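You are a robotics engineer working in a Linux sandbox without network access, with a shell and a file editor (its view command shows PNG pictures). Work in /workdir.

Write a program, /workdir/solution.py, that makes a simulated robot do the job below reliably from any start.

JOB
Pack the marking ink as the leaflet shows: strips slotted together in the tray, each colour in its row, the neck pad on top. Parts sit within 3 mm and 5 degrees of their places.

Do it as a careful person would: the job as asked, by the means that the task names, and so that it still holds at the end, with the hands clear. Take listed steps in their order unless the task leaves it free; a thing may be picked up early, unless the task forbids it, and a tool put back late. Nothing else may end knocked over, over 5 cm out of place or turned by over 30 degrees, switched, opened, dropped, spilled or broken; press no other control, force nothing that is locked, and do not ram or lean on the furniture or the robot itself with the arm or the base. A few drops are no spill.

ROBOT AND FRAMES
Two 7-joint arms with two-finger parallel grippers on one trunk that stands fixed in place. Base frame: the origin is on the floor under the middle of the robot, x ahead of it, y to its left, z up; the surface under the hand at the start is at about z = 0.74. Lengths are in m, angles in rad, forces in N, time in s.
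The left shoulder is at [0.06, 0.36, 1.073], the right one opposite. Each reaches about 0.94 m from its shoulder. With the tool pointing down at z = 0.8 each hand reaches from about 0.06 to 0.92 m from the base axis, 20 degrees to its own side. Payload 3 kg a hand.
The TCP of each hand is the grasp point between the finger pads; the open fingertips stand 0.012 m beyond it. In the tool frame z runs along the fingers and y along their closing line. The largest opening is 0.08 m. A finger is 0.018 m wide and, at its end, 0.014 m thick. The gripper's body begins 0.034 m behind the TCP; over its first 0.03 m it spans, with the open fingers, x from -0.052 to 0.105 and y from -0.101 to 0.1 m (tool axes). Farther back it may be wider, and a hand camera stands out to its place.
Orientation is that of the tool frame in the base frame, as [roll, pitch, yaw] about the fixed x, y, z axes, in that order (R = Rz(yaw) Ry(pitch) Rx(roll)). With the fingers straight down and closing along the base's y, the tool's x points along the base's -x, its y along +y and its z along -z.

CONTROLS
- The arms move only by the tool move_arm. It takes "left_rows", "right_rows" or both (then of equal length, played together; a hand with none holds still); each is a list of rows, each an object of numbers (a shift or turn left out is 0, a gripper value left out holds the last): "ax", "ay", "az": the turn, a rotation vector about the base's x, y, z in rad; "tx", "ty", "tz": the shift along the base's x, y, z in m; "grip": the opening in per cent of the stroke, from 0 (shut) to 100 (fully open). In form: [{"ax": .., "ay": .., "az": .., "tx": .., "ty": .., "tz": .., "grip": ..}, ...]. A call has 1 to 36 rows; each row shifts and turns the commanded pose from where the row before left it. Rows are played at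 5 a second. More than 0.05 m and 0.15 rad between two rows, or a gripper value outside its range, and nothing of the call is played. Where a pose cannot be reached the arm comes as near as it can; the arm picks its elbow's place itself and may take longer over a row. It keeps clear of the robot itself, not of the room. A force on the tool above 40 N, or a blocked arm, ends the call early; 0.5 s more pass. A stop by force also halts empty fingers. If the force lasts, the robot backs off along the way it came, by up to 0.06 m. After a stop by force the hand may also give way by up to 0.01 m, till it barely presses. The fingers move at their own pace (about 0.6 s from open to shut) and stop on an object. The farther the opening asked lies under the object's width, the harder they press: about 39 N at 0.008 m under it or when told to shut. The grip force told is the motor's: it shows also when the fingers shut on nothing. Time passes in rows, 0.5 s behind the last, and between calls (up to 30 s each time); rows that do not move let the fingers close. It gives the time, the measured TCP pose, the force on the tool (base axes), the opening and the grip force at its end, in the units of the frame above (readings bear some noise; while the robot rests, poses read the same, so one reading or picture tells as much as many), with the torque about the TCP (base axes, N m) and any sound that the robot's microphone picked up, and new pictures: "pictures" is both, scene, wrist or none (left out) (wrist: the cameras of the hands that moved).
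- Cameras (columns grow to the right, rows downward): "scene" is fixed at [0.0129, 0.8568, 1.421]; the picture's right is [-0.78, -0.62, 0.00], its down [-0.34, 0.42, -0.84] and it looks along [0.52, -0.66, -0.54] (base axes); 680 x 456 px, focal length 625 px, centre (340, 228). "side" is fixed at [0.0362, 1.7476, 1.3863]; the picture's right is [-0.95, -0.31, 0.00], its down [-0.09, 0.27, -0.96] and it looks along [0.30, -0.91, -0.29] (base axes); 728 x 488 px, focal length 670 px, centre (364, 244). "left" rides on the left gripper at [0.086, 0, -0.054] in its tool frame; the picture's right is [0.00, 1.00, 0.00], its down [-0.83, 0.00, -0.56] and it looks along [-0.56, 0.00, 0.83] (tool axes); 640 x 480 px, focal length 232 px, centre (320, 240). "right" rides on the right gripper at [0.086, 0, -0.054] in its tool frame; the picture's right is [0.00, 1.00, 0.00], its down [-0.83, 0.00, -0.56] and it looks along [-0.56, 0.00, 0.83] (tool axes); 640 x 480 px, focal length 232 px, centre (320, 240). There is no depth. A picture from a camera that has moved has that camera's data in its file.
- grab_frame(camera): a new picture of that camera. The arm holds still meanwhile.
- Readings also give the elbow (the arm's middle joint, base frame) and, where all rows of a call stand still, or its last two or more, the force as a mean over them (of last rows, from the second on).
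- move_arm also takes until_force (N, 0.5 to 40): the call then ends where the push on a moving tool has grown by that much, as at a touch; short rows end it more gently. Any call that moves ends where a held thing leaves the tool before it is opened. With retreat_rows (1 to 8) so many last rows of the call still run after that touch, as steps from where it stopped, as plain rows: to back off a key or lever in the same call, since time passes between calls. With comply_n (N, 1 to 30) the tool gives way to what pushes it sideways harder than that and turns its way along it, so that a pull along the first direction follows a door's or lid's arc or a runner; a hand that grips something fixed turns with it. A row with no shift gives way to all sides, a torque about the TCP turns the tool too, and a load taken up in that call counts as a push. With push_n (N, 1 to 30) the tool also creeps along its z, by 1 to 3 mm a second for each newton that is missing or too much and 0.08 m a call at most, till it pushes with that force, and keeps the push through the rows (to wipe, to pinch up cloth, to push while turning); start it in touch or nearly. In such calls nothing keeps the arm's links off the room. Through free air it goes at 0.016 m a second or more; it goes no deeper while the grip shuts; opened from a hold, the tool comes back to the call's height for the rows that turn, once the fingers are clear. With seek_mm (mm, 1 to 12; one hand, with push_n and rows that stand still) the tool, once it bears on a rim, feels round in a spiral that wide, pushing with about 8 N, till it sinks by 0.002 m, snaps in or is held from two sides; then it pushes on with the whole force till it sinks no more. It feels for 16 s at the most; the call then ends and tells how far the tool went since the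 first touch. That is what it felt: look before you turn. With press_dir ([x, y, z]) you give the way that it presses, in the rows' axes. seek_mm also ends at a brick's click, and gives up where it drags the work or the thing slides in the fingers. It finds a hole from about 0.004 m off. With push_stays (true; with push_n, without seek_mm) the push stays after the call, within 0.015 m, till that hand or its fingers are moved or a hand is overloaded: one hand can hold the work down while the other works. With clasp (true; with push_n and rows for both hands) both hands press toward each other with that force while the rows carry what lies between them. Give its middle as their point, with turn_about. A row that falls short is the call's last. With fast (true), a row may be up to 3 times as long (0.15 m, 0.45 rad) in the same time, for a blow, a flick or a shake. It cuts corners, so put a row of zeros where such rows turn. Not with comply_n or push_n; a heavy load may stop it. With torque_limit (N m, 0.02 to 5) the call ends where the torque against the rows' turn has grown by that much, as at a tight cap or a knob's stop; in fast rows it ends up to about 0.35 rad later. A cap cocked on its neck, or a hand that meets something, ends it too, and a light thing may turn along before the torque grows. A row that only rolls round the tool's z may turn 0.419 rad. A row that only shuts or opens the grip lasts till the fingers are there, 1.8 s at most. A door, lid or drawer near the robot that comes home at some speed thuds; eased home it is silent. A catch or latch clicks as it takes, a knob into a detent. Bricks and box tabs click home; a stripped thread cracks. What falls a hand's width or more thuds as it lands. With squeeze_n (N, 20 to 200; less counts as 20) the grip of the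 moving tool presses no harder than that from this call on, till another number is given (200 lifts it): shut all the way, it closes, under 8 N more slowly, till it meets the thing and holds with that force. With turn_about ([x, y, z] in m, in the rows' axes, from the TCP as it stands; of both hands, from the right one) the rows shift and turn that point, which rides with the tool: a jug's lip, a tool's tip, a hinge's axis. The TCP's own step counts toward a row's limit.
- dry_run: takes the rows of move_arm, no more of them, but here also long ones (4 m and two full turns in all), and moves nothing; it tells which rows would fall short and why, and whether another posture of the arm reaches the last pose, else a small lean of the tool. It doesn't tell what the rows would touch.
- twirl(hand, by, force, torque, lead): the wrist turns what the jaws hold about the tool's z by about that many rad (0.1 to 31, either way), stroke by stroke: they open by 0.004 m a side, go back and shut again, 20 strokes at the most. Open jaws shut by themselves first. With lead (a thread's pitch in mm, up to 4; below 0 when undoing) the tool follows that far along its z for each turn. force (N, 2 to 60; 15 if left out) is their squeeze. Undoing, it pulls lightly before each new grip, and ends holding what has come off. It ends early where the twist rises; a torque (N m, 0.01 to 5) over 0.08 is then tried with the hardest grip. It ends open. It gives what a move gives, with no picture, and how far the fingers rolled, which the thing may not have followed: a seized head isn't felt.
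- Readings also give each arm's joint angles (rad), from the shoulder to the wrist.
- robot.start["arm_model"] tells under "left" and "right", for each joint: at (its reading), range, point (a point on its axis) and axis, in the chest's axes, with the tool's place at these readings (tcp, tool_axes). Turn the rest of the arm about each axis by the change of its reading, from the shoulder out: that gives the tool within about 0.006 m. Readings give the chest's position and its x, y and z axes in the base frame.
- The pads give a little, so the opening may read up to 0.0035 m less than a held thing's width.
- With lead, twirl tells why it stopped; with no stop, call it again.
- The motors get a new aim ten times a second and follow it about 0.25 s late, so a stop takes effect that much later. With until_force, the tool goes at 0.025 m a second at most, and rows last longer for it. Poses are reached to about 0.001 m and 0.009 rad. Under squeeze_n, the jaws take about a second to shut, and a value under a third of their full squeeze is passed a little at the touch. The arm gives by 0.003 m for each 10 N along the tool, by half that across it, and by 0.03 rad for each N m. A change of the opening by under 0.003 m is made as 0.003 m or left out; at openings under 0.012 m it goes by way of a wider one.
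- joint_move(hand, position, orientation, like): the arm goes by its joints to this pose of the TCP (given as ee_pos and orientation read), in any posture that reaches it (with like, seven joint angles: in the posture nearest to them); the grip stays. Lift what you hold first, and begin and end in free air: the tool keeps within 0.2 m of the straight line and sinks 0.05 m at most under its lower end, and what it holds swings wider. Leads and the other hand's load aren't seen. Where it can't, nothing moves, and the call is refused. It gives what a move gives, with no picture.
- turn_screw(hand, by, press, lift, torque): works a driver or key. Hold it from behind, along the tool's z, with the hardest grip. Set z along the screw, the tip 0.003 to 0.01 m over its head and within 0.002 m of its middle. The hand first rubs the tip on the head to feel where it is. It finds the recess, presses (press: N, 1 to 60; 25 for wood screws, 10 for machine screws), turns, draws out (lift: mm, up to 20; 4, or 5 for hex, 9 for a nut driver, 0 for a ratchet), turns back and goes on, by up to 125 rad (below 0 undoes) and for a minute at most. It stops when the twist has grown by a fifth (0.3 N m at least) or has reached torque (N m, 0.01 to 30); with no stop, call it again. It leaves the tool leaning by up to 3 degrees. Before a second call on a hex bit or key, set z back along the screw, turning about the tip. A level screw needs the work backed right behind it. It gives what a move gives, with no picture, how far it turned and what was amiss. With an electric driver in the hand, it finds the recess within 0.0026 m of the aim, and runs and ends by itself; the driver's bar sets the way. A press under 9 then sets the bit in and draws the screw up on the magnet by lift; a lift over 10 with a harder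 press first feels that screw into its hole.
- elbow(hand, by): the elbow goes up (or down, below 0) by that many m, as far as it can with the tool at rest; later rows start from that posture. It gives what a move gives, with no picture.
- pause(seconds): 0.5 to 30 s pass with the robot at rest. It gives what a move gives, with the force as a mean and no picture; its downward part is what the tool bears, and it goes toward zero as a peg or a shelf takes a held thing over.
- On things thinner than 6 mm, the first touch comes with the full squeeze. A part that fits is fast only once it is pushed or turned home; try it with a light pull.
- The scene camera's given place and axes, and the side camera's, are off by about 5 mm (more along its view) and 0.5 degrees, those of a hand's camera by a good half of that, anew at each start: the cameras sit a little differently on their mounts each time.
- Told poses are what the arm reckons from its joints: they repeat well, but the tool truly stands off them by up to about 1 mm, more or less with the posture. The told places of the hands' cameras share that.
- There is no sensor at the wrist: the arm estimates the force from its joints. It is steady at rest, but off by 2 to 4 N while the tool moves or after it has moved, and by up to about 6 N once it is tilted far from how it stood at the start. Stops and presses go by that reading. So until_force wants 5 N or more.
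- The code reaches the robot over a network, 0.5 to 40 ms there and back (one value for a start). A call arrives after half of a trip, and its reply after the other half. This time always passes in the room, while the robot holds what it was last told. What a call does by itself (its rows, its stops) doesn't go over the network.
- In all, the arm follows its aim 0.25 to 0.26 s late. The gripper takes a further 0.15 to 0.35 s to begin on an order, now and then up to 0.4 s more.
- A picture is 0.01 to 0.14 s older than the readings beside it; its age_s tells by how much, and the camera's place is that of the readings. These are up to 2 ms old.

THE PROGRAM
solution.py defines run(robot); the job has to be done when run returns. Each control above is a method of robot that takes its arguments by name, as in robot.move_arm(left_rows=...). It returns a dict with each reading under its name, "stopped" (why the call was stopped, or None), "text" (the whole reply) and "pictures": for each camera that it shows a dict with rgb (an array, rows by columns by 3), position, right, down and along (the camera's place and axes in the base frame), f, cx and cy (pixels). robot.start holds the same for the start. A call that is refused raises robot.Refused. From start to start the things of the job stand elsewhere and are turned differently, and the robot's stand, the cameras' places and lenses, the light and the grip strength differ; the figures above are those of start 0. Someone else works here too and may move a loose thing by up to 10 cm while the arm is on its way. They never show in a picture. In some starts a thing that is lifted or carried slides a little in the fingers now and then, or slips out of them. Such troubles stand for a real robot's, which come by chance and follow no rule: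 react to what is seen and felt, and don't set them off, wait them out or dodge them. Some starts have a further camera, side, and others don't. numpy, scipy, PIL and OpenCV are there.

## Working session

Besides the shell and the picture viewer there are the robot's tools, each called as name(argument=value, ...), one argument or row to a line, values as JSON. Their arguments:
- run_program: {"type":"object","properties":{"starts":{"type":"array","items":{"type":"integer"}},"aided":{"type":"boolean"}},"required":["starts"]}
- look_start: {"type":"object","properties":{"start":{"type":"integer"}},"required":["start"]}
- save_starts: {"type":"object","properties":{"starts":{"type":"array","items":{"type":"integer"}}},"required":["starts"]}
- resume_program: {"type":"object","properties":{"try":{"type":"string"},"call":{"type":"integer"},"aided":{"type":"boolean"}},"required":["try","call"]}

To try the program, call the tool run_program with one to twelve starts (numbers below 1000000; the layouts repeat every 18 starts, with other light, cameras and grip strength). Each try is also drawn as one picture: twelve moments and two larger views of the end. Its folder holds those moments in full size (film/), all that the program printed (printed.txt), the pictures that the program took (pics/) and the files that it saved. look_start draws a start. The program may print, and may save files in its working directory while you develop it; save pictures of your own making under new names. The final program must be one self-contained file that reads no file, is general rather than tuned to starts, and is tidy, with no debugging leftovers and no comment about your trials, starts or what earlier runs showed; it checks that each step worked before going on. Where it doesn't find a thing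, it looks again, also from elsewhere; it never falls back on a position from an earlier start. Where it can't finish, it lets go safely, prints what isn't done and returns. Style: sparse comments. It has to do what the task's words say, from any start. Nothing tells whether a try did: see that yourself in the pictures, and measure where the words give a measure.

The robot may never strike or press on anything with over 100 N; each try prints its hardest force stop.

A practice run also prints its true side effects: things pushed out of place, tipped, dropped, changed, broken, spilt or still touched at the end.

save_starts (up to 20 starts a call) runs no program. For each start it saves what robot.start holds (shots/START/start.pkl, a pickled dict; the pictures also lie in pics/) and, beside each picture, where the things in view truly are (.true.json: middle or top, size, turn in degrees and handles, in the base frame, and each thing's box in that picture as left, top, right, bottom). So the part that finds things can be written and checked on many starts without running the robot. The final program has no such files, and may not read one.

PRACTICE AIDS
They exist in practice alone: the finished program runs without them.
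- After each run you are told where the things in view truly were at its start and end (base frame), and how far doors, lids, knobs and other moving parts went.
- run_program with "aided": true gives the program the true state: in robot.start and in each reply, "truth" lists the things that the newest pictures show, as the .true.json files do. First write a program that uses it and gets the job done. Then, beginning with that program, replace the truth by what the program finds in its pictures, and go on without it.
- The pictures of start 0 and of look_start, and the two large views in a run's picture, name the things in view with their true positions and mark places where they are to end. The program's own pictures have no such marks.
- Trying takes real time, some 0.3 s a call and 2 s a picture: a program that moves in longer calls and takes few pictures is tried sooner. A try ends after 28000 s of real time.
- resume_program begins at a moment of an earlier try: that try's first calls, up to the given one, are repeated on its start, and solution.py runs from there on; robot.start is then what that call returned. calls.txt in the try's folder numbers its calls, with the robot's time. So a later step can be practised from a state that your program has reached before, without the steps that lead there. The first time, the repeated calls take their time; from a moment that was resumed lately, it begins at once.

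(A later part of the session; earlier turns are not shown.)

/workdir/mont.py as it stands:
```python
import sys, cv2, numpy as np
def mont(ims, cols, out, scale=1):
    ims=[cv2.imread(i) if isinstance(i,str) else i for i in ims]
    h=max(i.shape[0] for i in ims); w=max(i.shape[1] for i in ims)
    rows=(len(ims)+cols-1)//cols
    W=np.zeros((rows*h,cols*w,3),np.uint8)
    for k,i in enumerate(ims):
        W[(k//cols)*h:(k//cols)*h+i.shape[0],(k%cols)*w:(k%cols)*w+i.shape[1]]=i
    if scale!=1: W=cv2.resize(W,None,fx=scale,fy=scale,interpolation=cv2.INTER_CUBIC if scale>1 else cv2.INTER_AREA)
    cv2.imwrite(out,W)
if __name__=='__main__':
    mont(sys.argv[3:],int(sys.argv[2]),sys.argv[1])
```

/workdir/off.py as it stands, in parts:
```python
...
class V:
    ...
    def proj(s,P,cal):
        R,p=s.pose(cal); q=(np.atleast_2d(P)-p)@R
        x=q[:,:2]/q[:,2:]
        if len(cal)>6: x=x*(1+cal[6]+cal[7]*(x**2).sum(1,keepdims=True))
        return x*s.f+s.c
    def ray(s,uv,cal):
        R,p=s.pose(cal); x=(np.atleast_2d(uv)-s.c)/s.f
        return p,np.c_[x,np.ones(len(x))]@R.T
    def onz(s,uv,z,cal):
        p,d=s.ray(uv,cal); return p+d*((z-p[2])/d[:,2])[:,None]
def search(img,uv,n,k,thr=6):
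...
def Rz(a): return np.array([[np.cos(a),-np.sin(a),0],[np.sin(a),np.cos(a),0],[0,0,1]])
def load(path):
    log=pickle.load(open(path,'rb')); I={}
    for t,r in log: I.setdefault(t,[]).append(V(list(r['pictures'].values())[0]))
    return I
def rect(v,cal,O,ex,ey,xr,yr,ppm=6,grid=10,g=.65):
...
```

View /workdir/v/a.png

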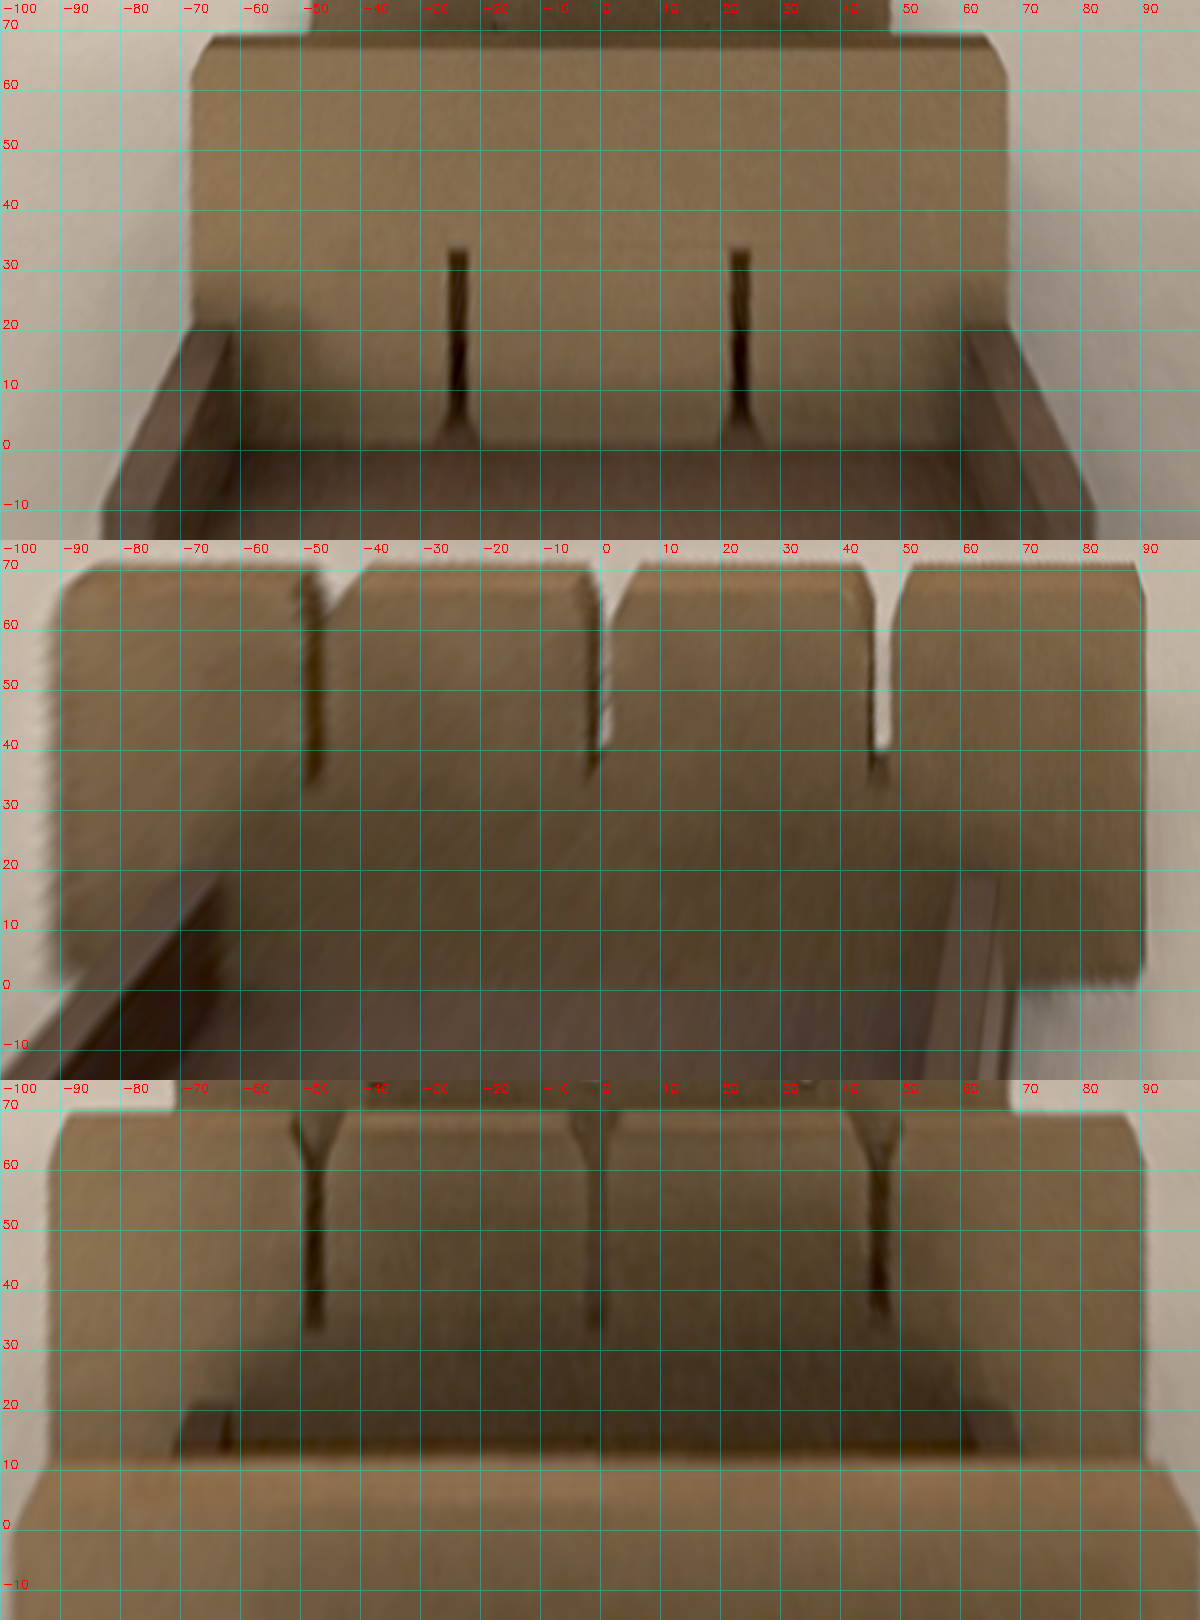

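View /workdir/v/b.png

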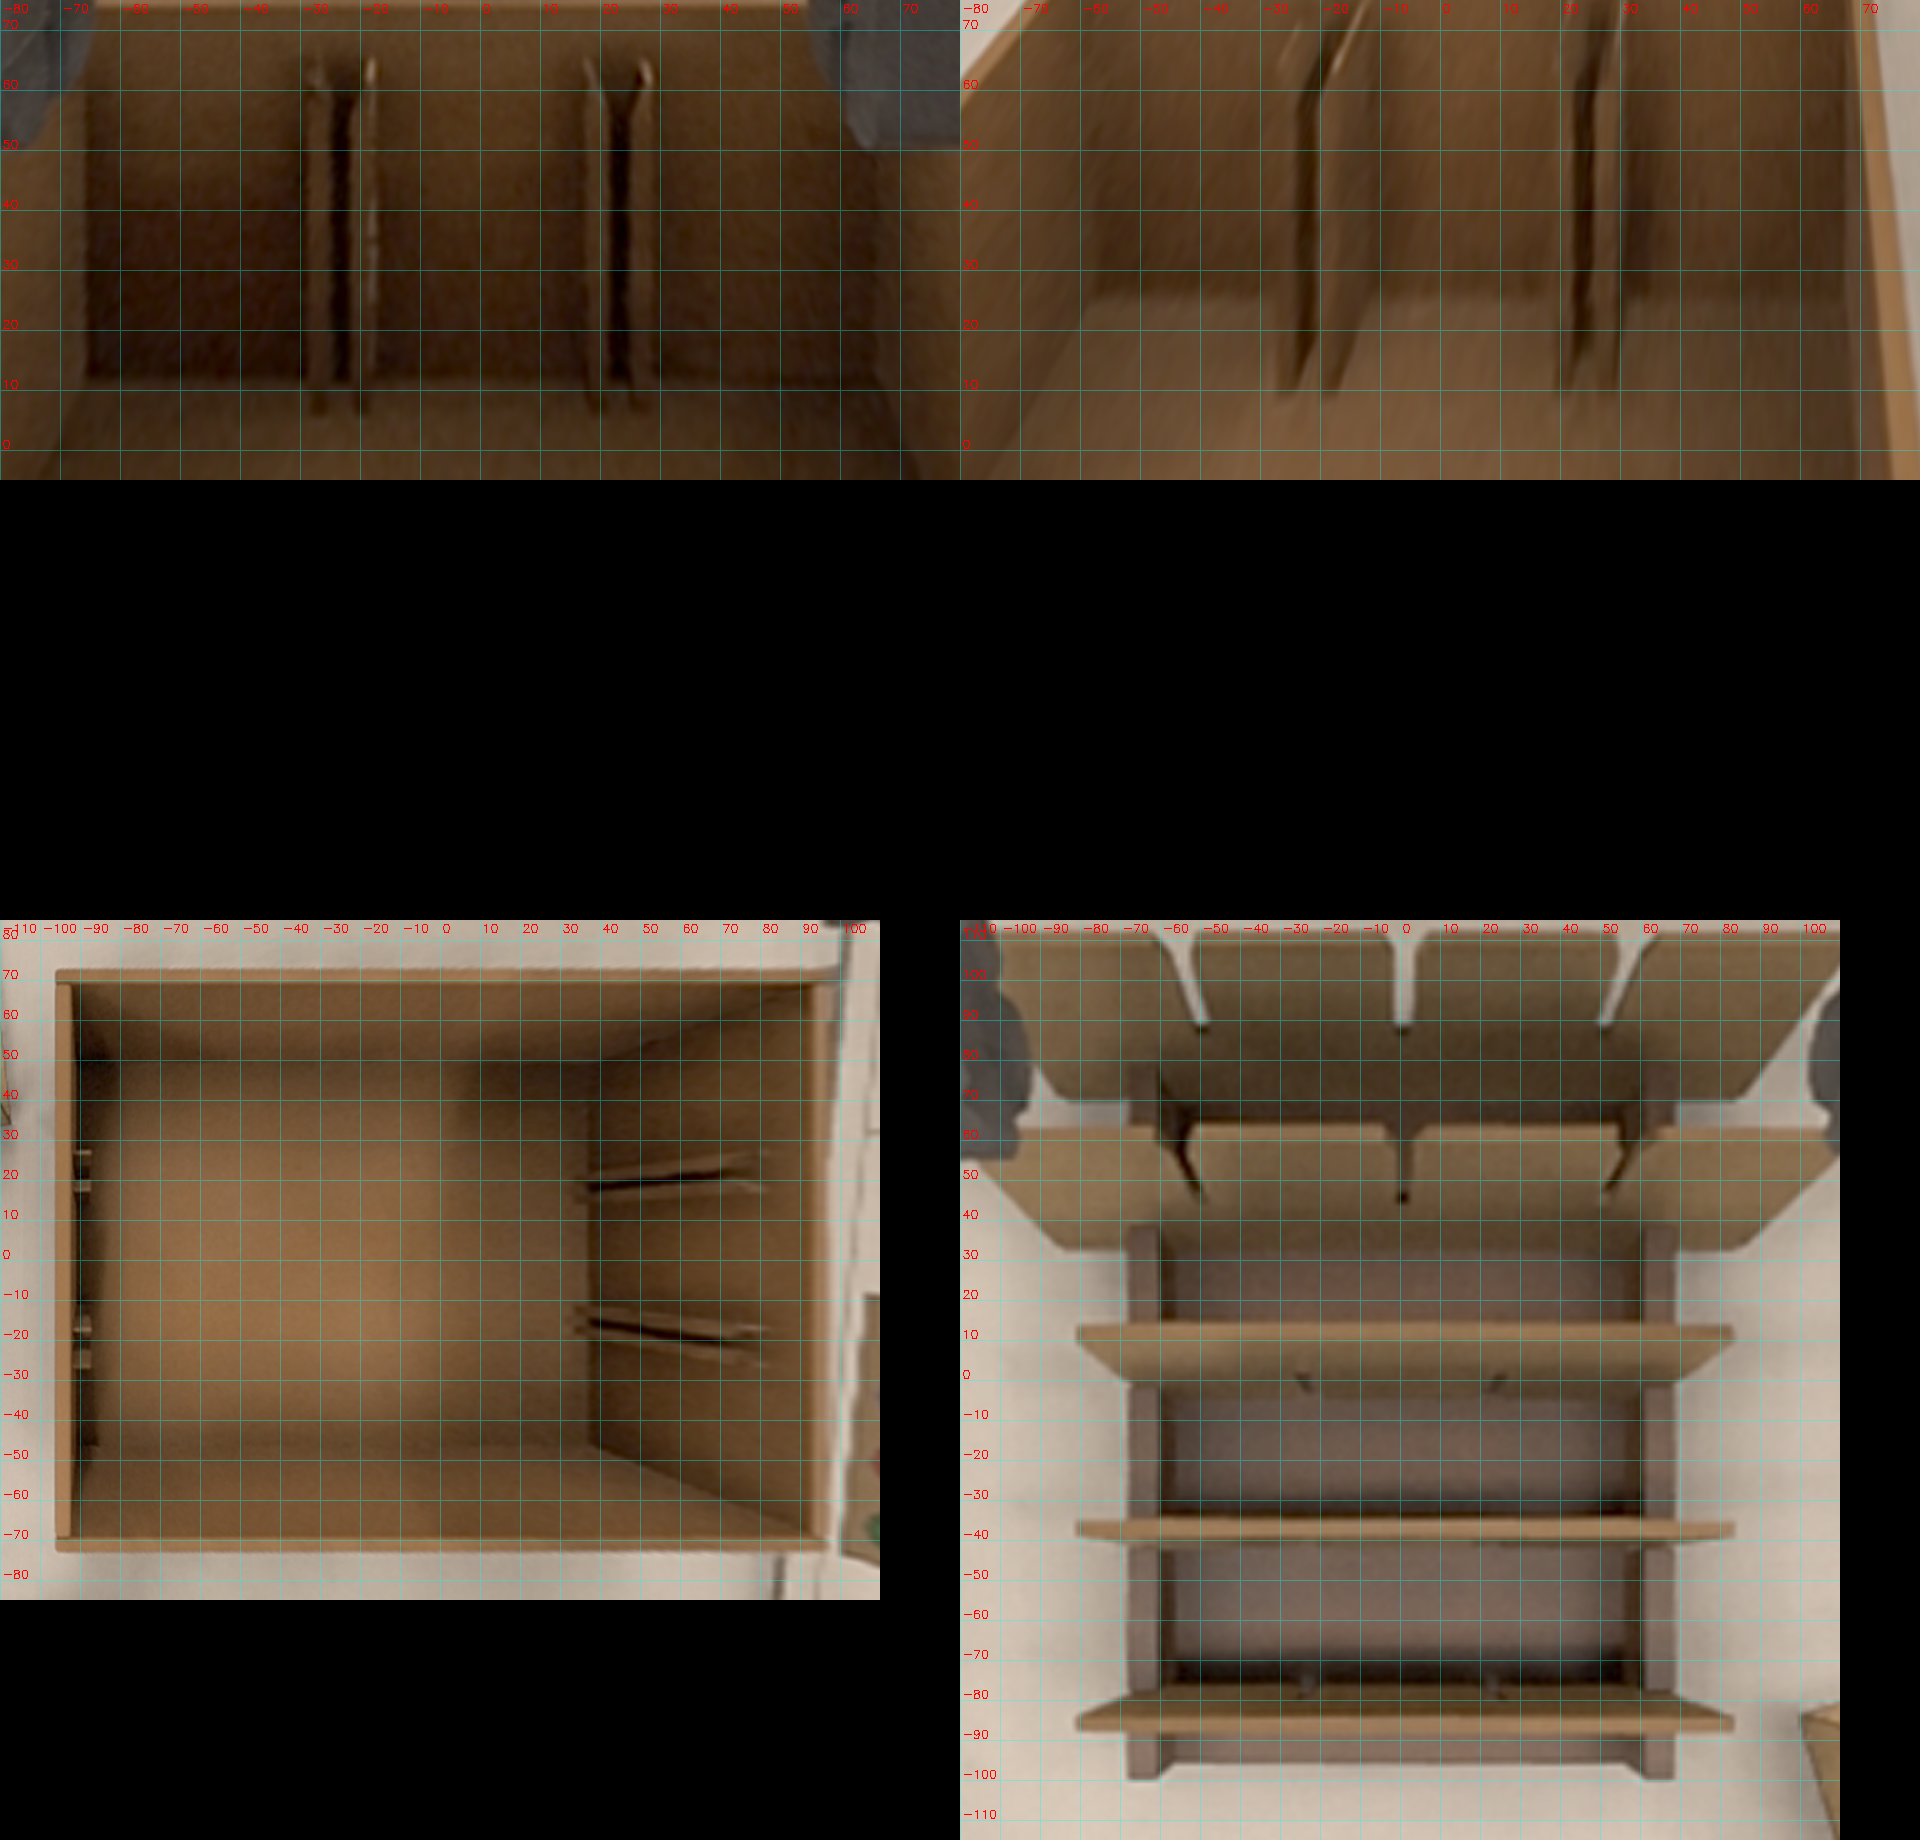

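```bash
cd /workdir && cat > t3.py <<'E'
from off import *
I=load('runs/002_start0/log.pkl'); cal=np.load('calL0.npy')
views=I['pad']+[I['tray'][1],I['rack'][1],I['rack'][4],I['tray'][6]]
v=I['pad'][1]
H=v.onz(np.array([[942-640,259],[1071-640,229],[962-640,340]]),.742,cal); print(H)
ex=(H[1]-H[0])/3; ey=(H[2]-H[0])/2; c=H[0]+1.5*ex+ey; a=np.arctan2(ex[1],ex[0]); print(c,a,np.linalg.norm(ex),np.linalg.norm(ey))
def circ(p,cam):
    x,y,a,px,py,r,zt=p; th=np.linspace(0,2*np.pi,24,endpoint=False)
    C=np.array([[i*px,j*py,0] for i in (-1.5,-.5,.5,1.5) for j in (-1,0,1)])
    d=np.c_[np.cos(th),np.sin(th),0*th]; P=(C[:,None]+r*d).reshape(-1,3)@Rz(a).T+[x,y,zt]
    N=-np.tile(d,(12,1))@Rz(a).T
    return P,np.cross(N,[0,0,1]),N
p=np.r_[c[:2],a,.047,.047,.015,.742]
for k in (5,3,2,2):
    obs=[]
    for v in views:
        P,T,N=circ(p,None); uv=v.proj(P,cal); t=v.proj(P+T*1e-4,cal)-uv
        n=np.c_[-t[:,1],t[:,0]]; n/=np.linalg.norm(n,axis=1)[:,None]; n*=np.sign(((v.proj(P+N*1e-4,cal)-uv)*n).sum(1))[:,None]
        o,ok=search(v.m,uv,n,k,12); ok&=((v.p-P)*N).sum(1)<0
        obs.append((uv+n*o[:,None],n,ok))
    res=lambda z:np.concatenate([((v.proj(circ(z,None)[0],cal)-uv)*n).sum(1)[ok] for v,(uv,n,ok) in zip(views,obs)])
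    s=least_squares(res,p,loss='cauchy',f_scale=k/6,x_scale=1e-3); p=s.x
print(np.round(p,5),np.median(abs(s.fun)),len(s.fun))
ex=Rz(p[2])[:,0]; ey=Rz(p[2])[:,1]; ez=np.array([0,0,1.]); O=np.r_[p[:2],.74]
ims=[rect(I['pad'][2],cal,O+ez*.002,ex,ey,(-110,110),(-85,85),4),rect(I['tray'][6],cal,O+ez*.002,ex,ey,(-110,110),(-85,85),4),
rect(I['pad'][2],cal,O+ex*.0895,ey,ez,(-85,85),(-10,60),5),rect(I['pad'][3],cal,O-ex*.0895,ey,ez,(-85,85),(-10,60),5)]
mont(ims,2,'v/a.png')
# flap corners by triangulation
def tri(obs):
    A=np.zeros((3,3));b=np.zeros(3)
    for v,uv in obs:
        o,d=v.ray(np.array(uv,float),cal); d=d[0]/np.linalg.norm(d); M=np.eye(3)-np.outer(d,d); A+=M;b+=M@o
    return (np.linalg.solve(A,b)-O)@Rz(p[2])
print(tri([(I['pad'][2],(1903-1280,138)),(I['tray'][6],(35,1004-960)),(I['rack'][4],(1174-640,601-480)),(I['rack'][1],(804-640,41))]))
print(tri([(I['pad'][2],(1585-1280,356)),(I['pad'][3],(458,710-480)),(I['pad'][1],(947-640,381))]))
E
python3 t3.py
cat > t4.py <<'E'
from off import *
I=load('runs/002_start0/log.pkl'); cal=np.load('calL0.npy')
ez=np.array([0,0,1.]); ims=[]
for v,c in [(I['pad'][0],(.434,-.04)),(I['pad'][2],(.562,-.11)),(I['tray'][0],(.818,-.097)),(I['tray'][7],(.818,-.097)),(I['tray'][3],(.434,-.04)),(I['pad'][3],(.347,-.057)),(I['pad'][3],(.434,-.04)),(I['tray'][8],(.818,-.097))]:
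    O=np.r_[c,.74]-[.0007,.0006,0]; d=O-v.p; d[2]=0; d/=np.linalg.norm(d)
    ims.append(rect(v,cal,O,np.cross(d,ez),ez,(-35,35),(-20,120),6))
mont(ims,4,'v/b.png')
v=I['tray'][0]
cv2.imwrite('v/c.png',cv2.resize(((v.rgb[290:460,40:320,::-1]/255.)**.6*255).astype(np.uint8),None,fx=6,fy=6,interpolation=cv2.INTER_CUBIC))
E
python3 t4.py
```

```text
[[0.37901505 0.17579155 0.742     ]
 [0.3468002  0.31492453 0.742     ]
 [0.47227532 0.19736644 0.742     ]]
[0.40953776 0.25614549 0.742     ] 1.7983268152175302 0.04760460082838443 0.0478616626100711
[0.40823 0.25566 1.80683 0.04702 0.04697 0.01531 0.74398] 0.1844616376999612 715
[0.09595388 0.07221102 0.03021931]
[-0.09343167 -0.07194484  0.02999822]
```

View /workdir/v/a.png

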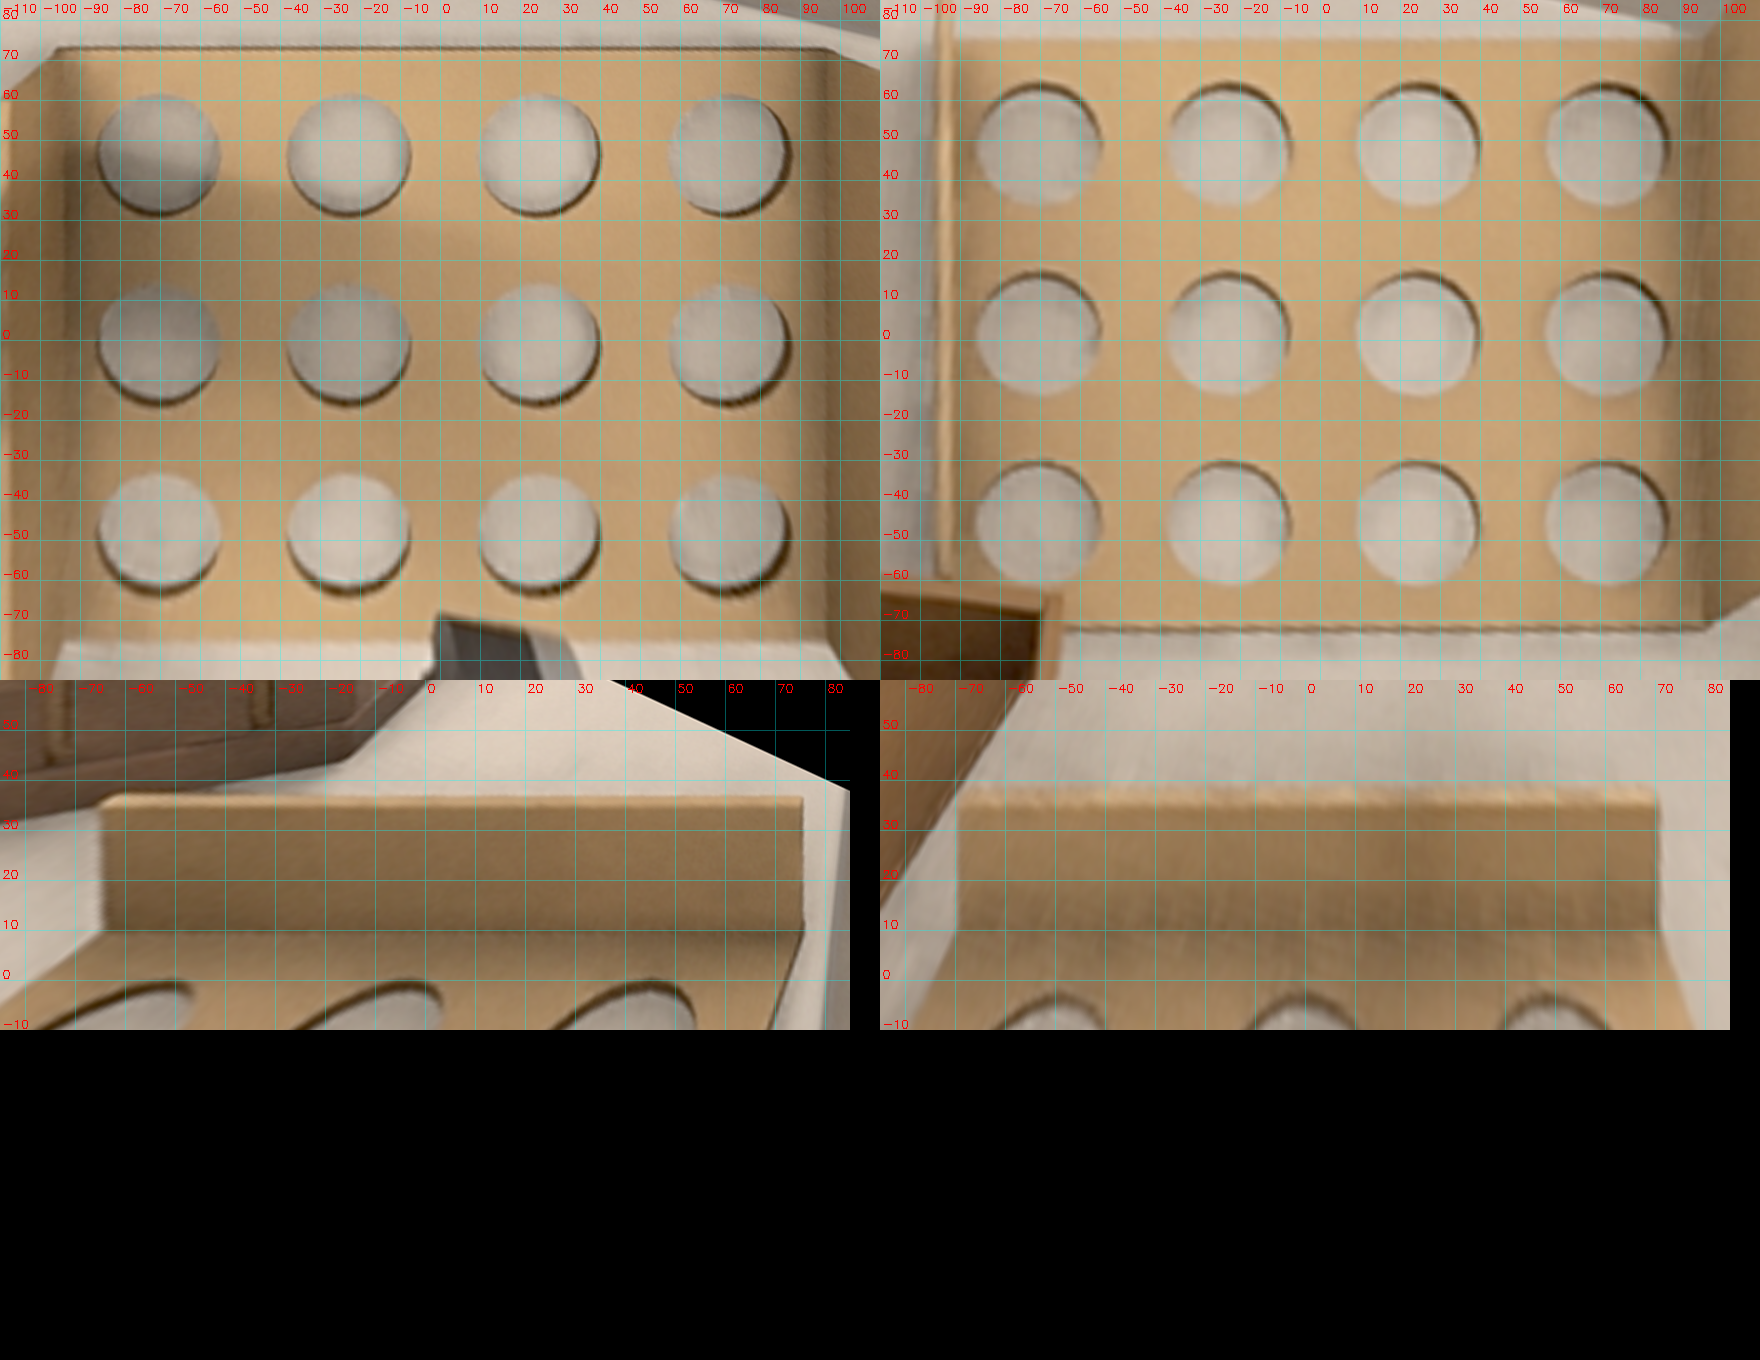

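View /workdir/v/b.png

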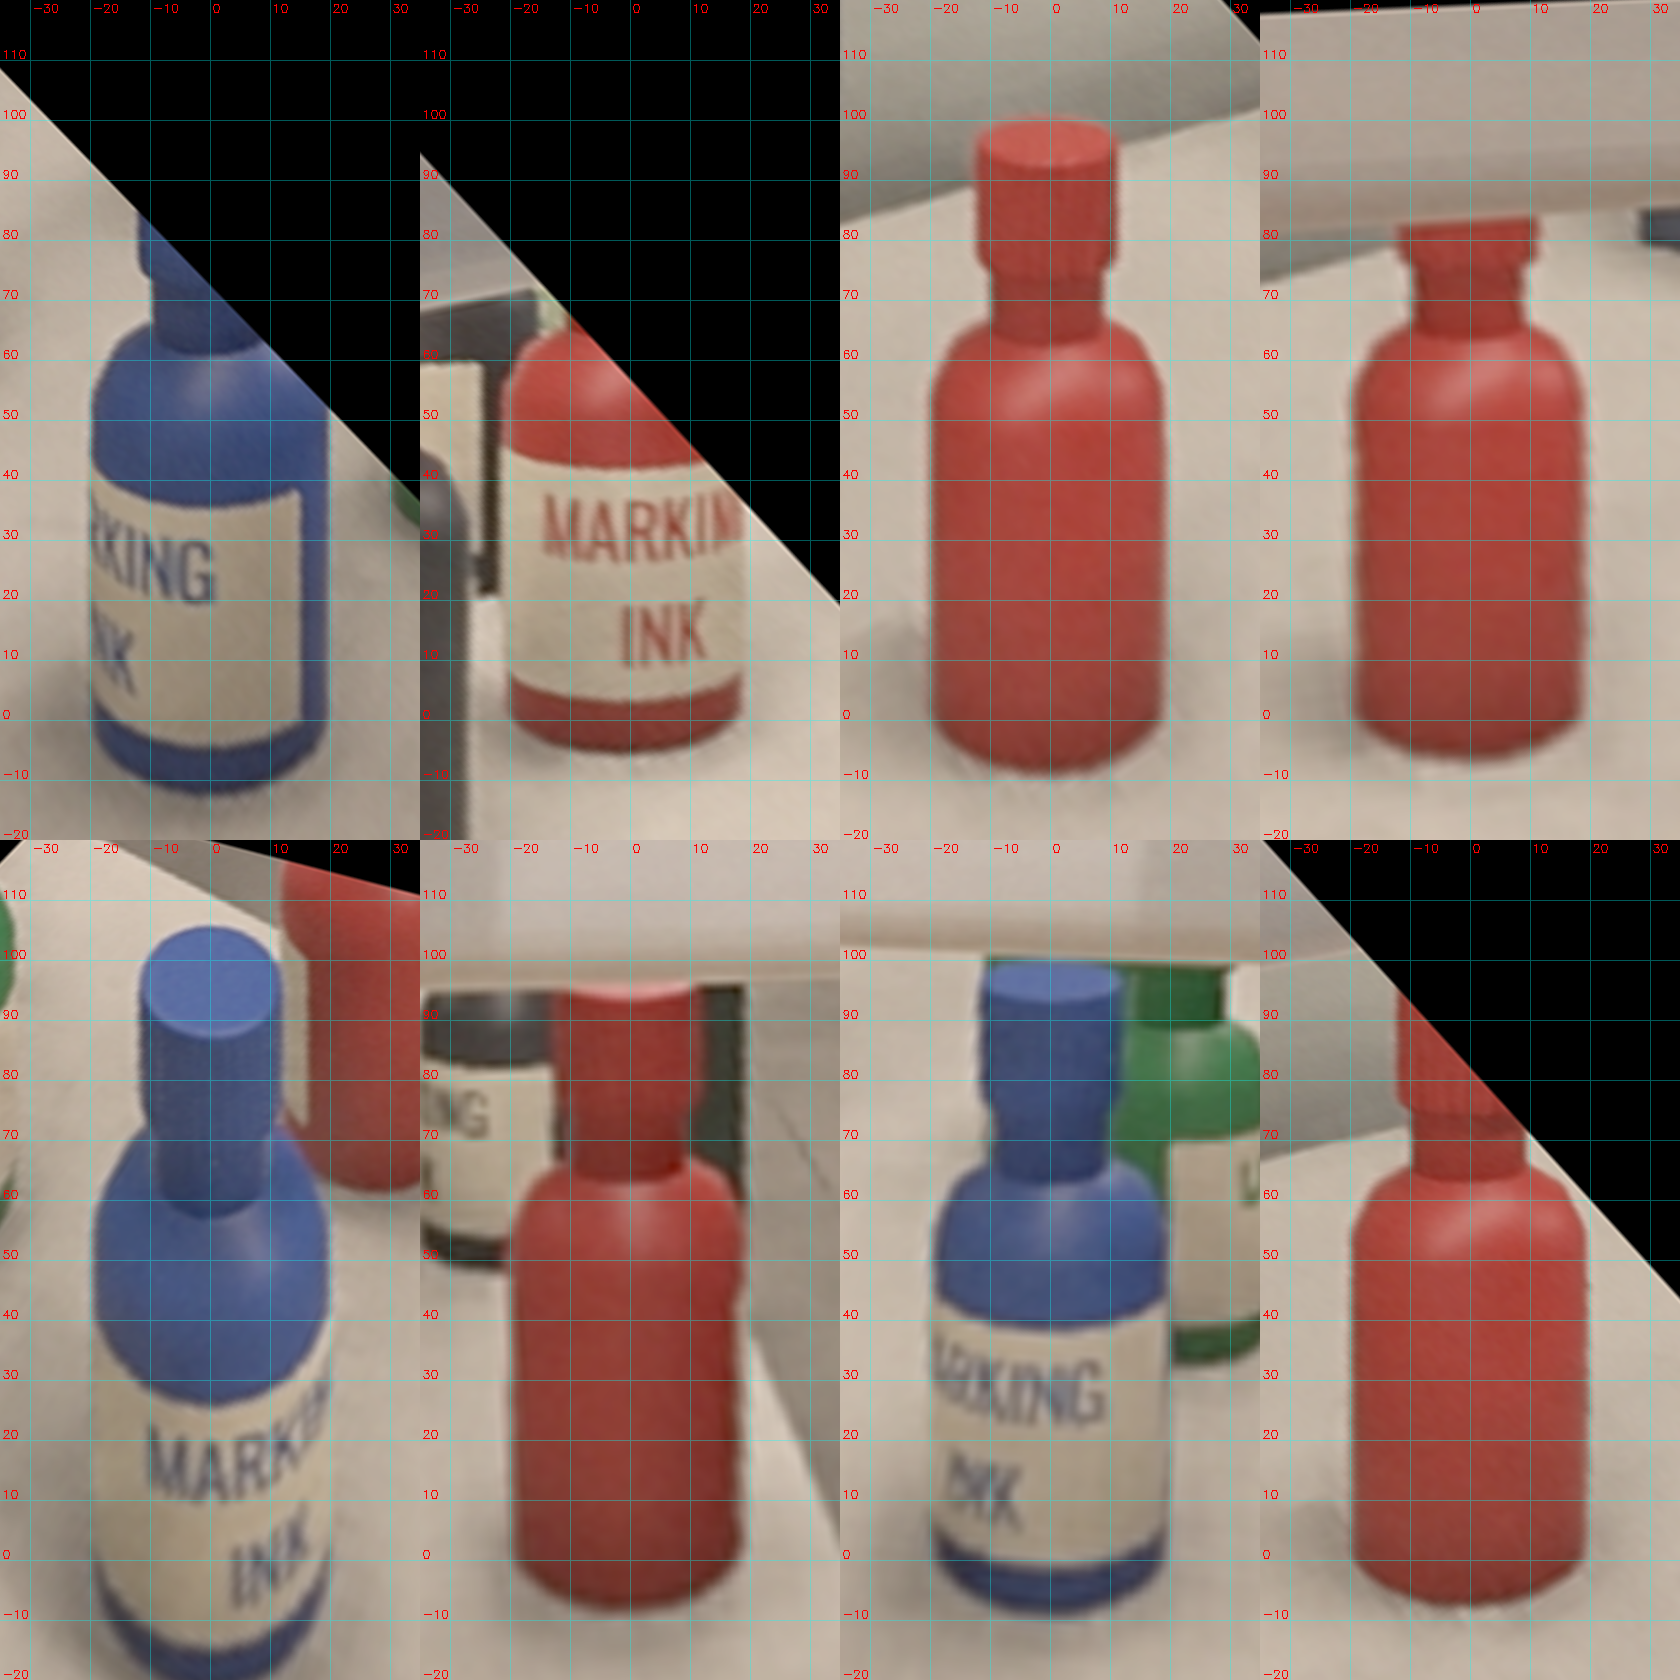

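View /workdir/v/c.png

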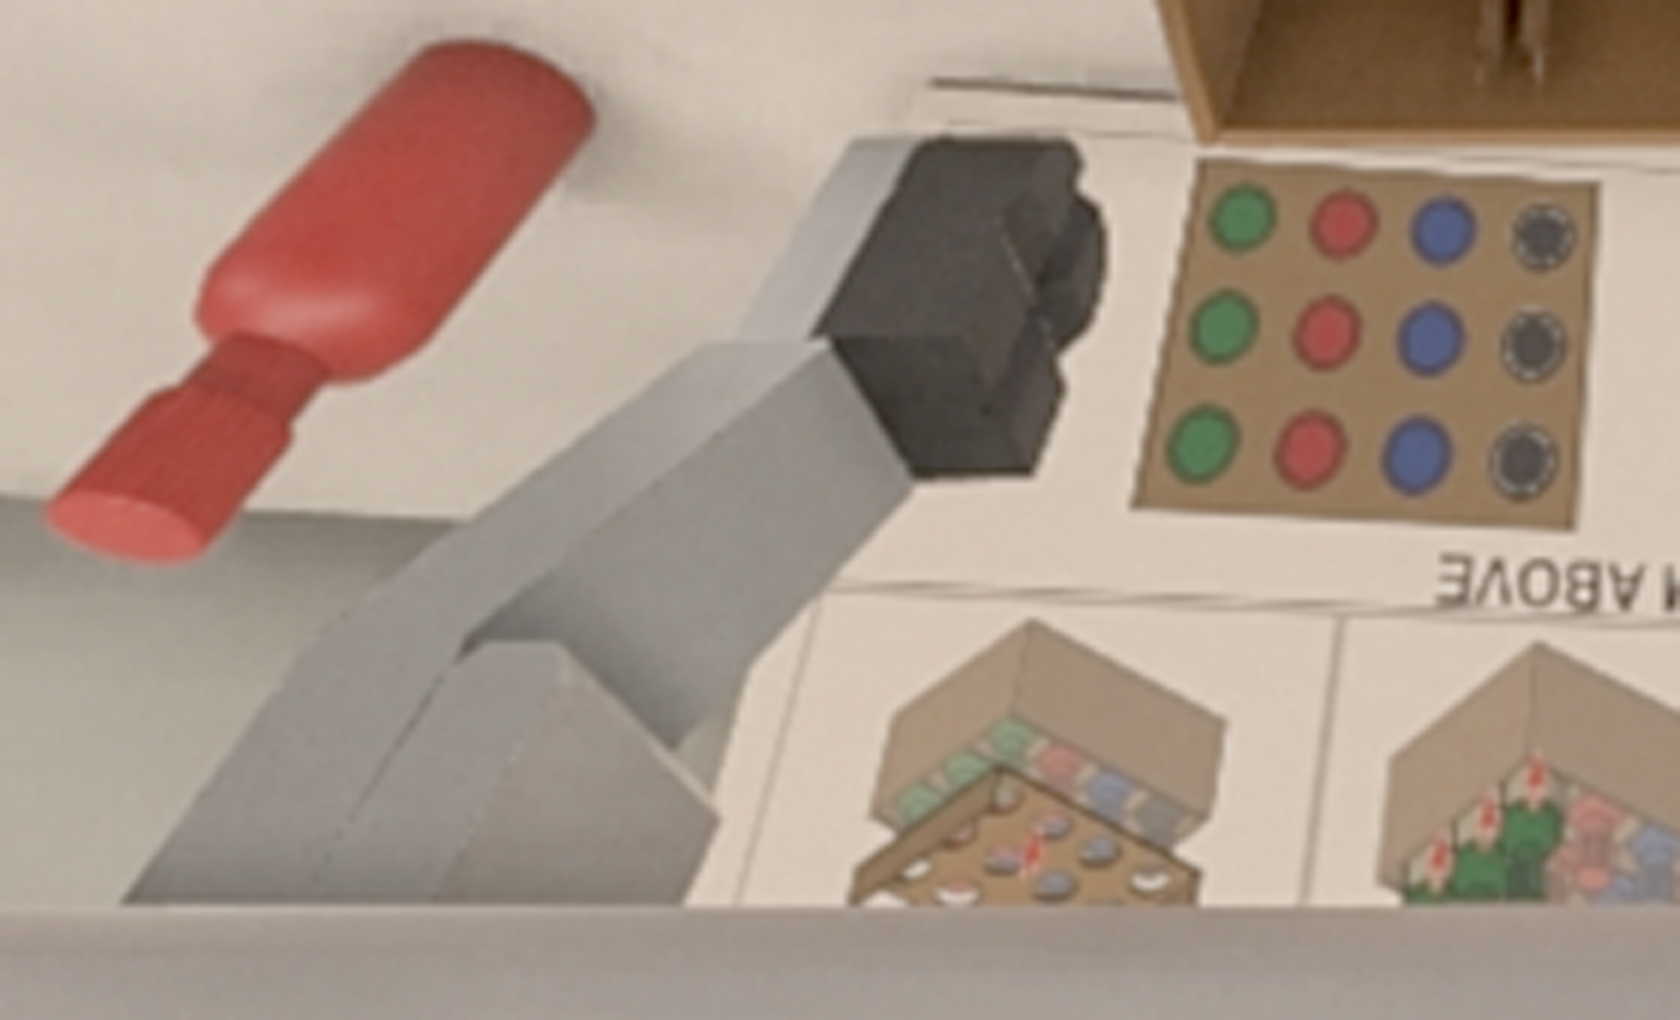

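```bash
cd /workdir && cat > solution.py <<'E'
import numpy as np, pickle, os, time
from scipy.spatial.transform import Rotation as Rot

def tool(yaw, lean=0.0, side=0.0):
    return (Rot.from_euler('z', yaw) * Rot.from_euler('y', -lean) * Rot.from_euler('x', side)).as_matrix() @ np.diag([-1., 1, -1])

class Arm:
    def __init__(s, robot, name):
        s.robot, s.name = robot, name
        s.r = robot.start
    @property
    def p(s): return np.array(s.r[s.name+'_ee_pos'])
    @property
    def R(s): return Rot.from_euler('xyz', s.r[s.name+'_orientation']).as_matrix()
    def rows(s, rows, **kw):
        t=time.time()
        s.r = s.robot.move_arm(**{s.name+'_rows': rows}, **kw)
        print('  rows',rows[0],len(rows),kw,'->',s.p, s.r[s.name+'_orientation'], s.r[s.name+'_contact_force'], s.r[s.name+'_grip_width'],s.r[s.name+'_grip_force'], s.r['stopped'], s.r['clock'], round(time.time()-t,1))
    def go(s, p, R, grip=None, still=1, v=0.03, **kw):
        d = np.array(p) - s.p
        w = Rot.from_matrix(R @ s.R.T).as_rotvec()
        n = int(max(np.linalg.norm(d)/v, np.linalg.norm(w)/0.1)) + 1
        row = dict(zip(('tx','ty','tz','ax','ay','az'), map(float, np.r_[d, w]/n)))
        if grip is not None: row['grip'] = grip
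        t=time.time()
        s.r = s.robot.move_arm(**{s.name+'_rows': [row]*n + [{}]*still}, **kw)
        print(s.name, 'go', np.round(p,4), n, kw, 'err', np.round((s.p-p)*1000,1), np.round(Rot.from_matrix(s.R@R.T).as_rotvec()*1000,1), s.r[s.name+'_contact_force'], s.r['stopped'], s.r['clock'], round(time.time()-t,1))
        return s.r

def run(robot):
    L = Arm(robot, 'left')
    R=tool(0.3)
    L.go([0.6,0.2,0.95], R)
    L.rows([{}]); L.rows([{}]*3)
    for k in range(3): L.go([0.6,0.2,0.95], R)
    for k in range(4): L.rows([{'tx':0.0005},{}])
    for k in range(4): L.rows([{'ty':-0.001},{}])
    for k in range(4): L.rows([{'az':0.005},{}])
    for k in range(4): L.rows([{'ax':0.005},{}])
    R=tool(-1.2)
    for k in range(4): L.go([0.65,0.1,0.93], R)
    for k in range(3): L.go([0.65,0.1,0.86], R)
    for k in range(2): L.go([0.65,0.1,0.93], R,v=0.01)
    for k in range(2): L.go([0.65,0.1,0.86], R,until_force=6)
    for k in range(2): L.go([0.65,0.1,0.93], R,v=0.005,still=3)
    for g in (30,18,0,18,14,100): L.rows([{'grip':g}])
    print(L.r['text'])
    L.go([0.76,0.03,0.95], R); L.go([0.76,0.03,0.95], R); L.go([0.76,0.03,0.87], R,until_force=6);  L.go([0.76,0.03,0.87], R)
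    print(L.r['text'])
    print(robot.dry_run(left_rows=[{'tx':0.02}]))
    print(robot.dry_run(left_rows=[{'tx':0.02},{'tx':0.02},{'tx':0.02}]))
    t=time.time(); r=robot.grab_frame(camera='left'); print(time.time()-t)
    t=time.time(); r=robot.move_arm(left_rows=[{'tz':0.02}],pictures='wrist'); print(time.time()-t, r['pictures'].keys())
E
```

```text
(no output)
```

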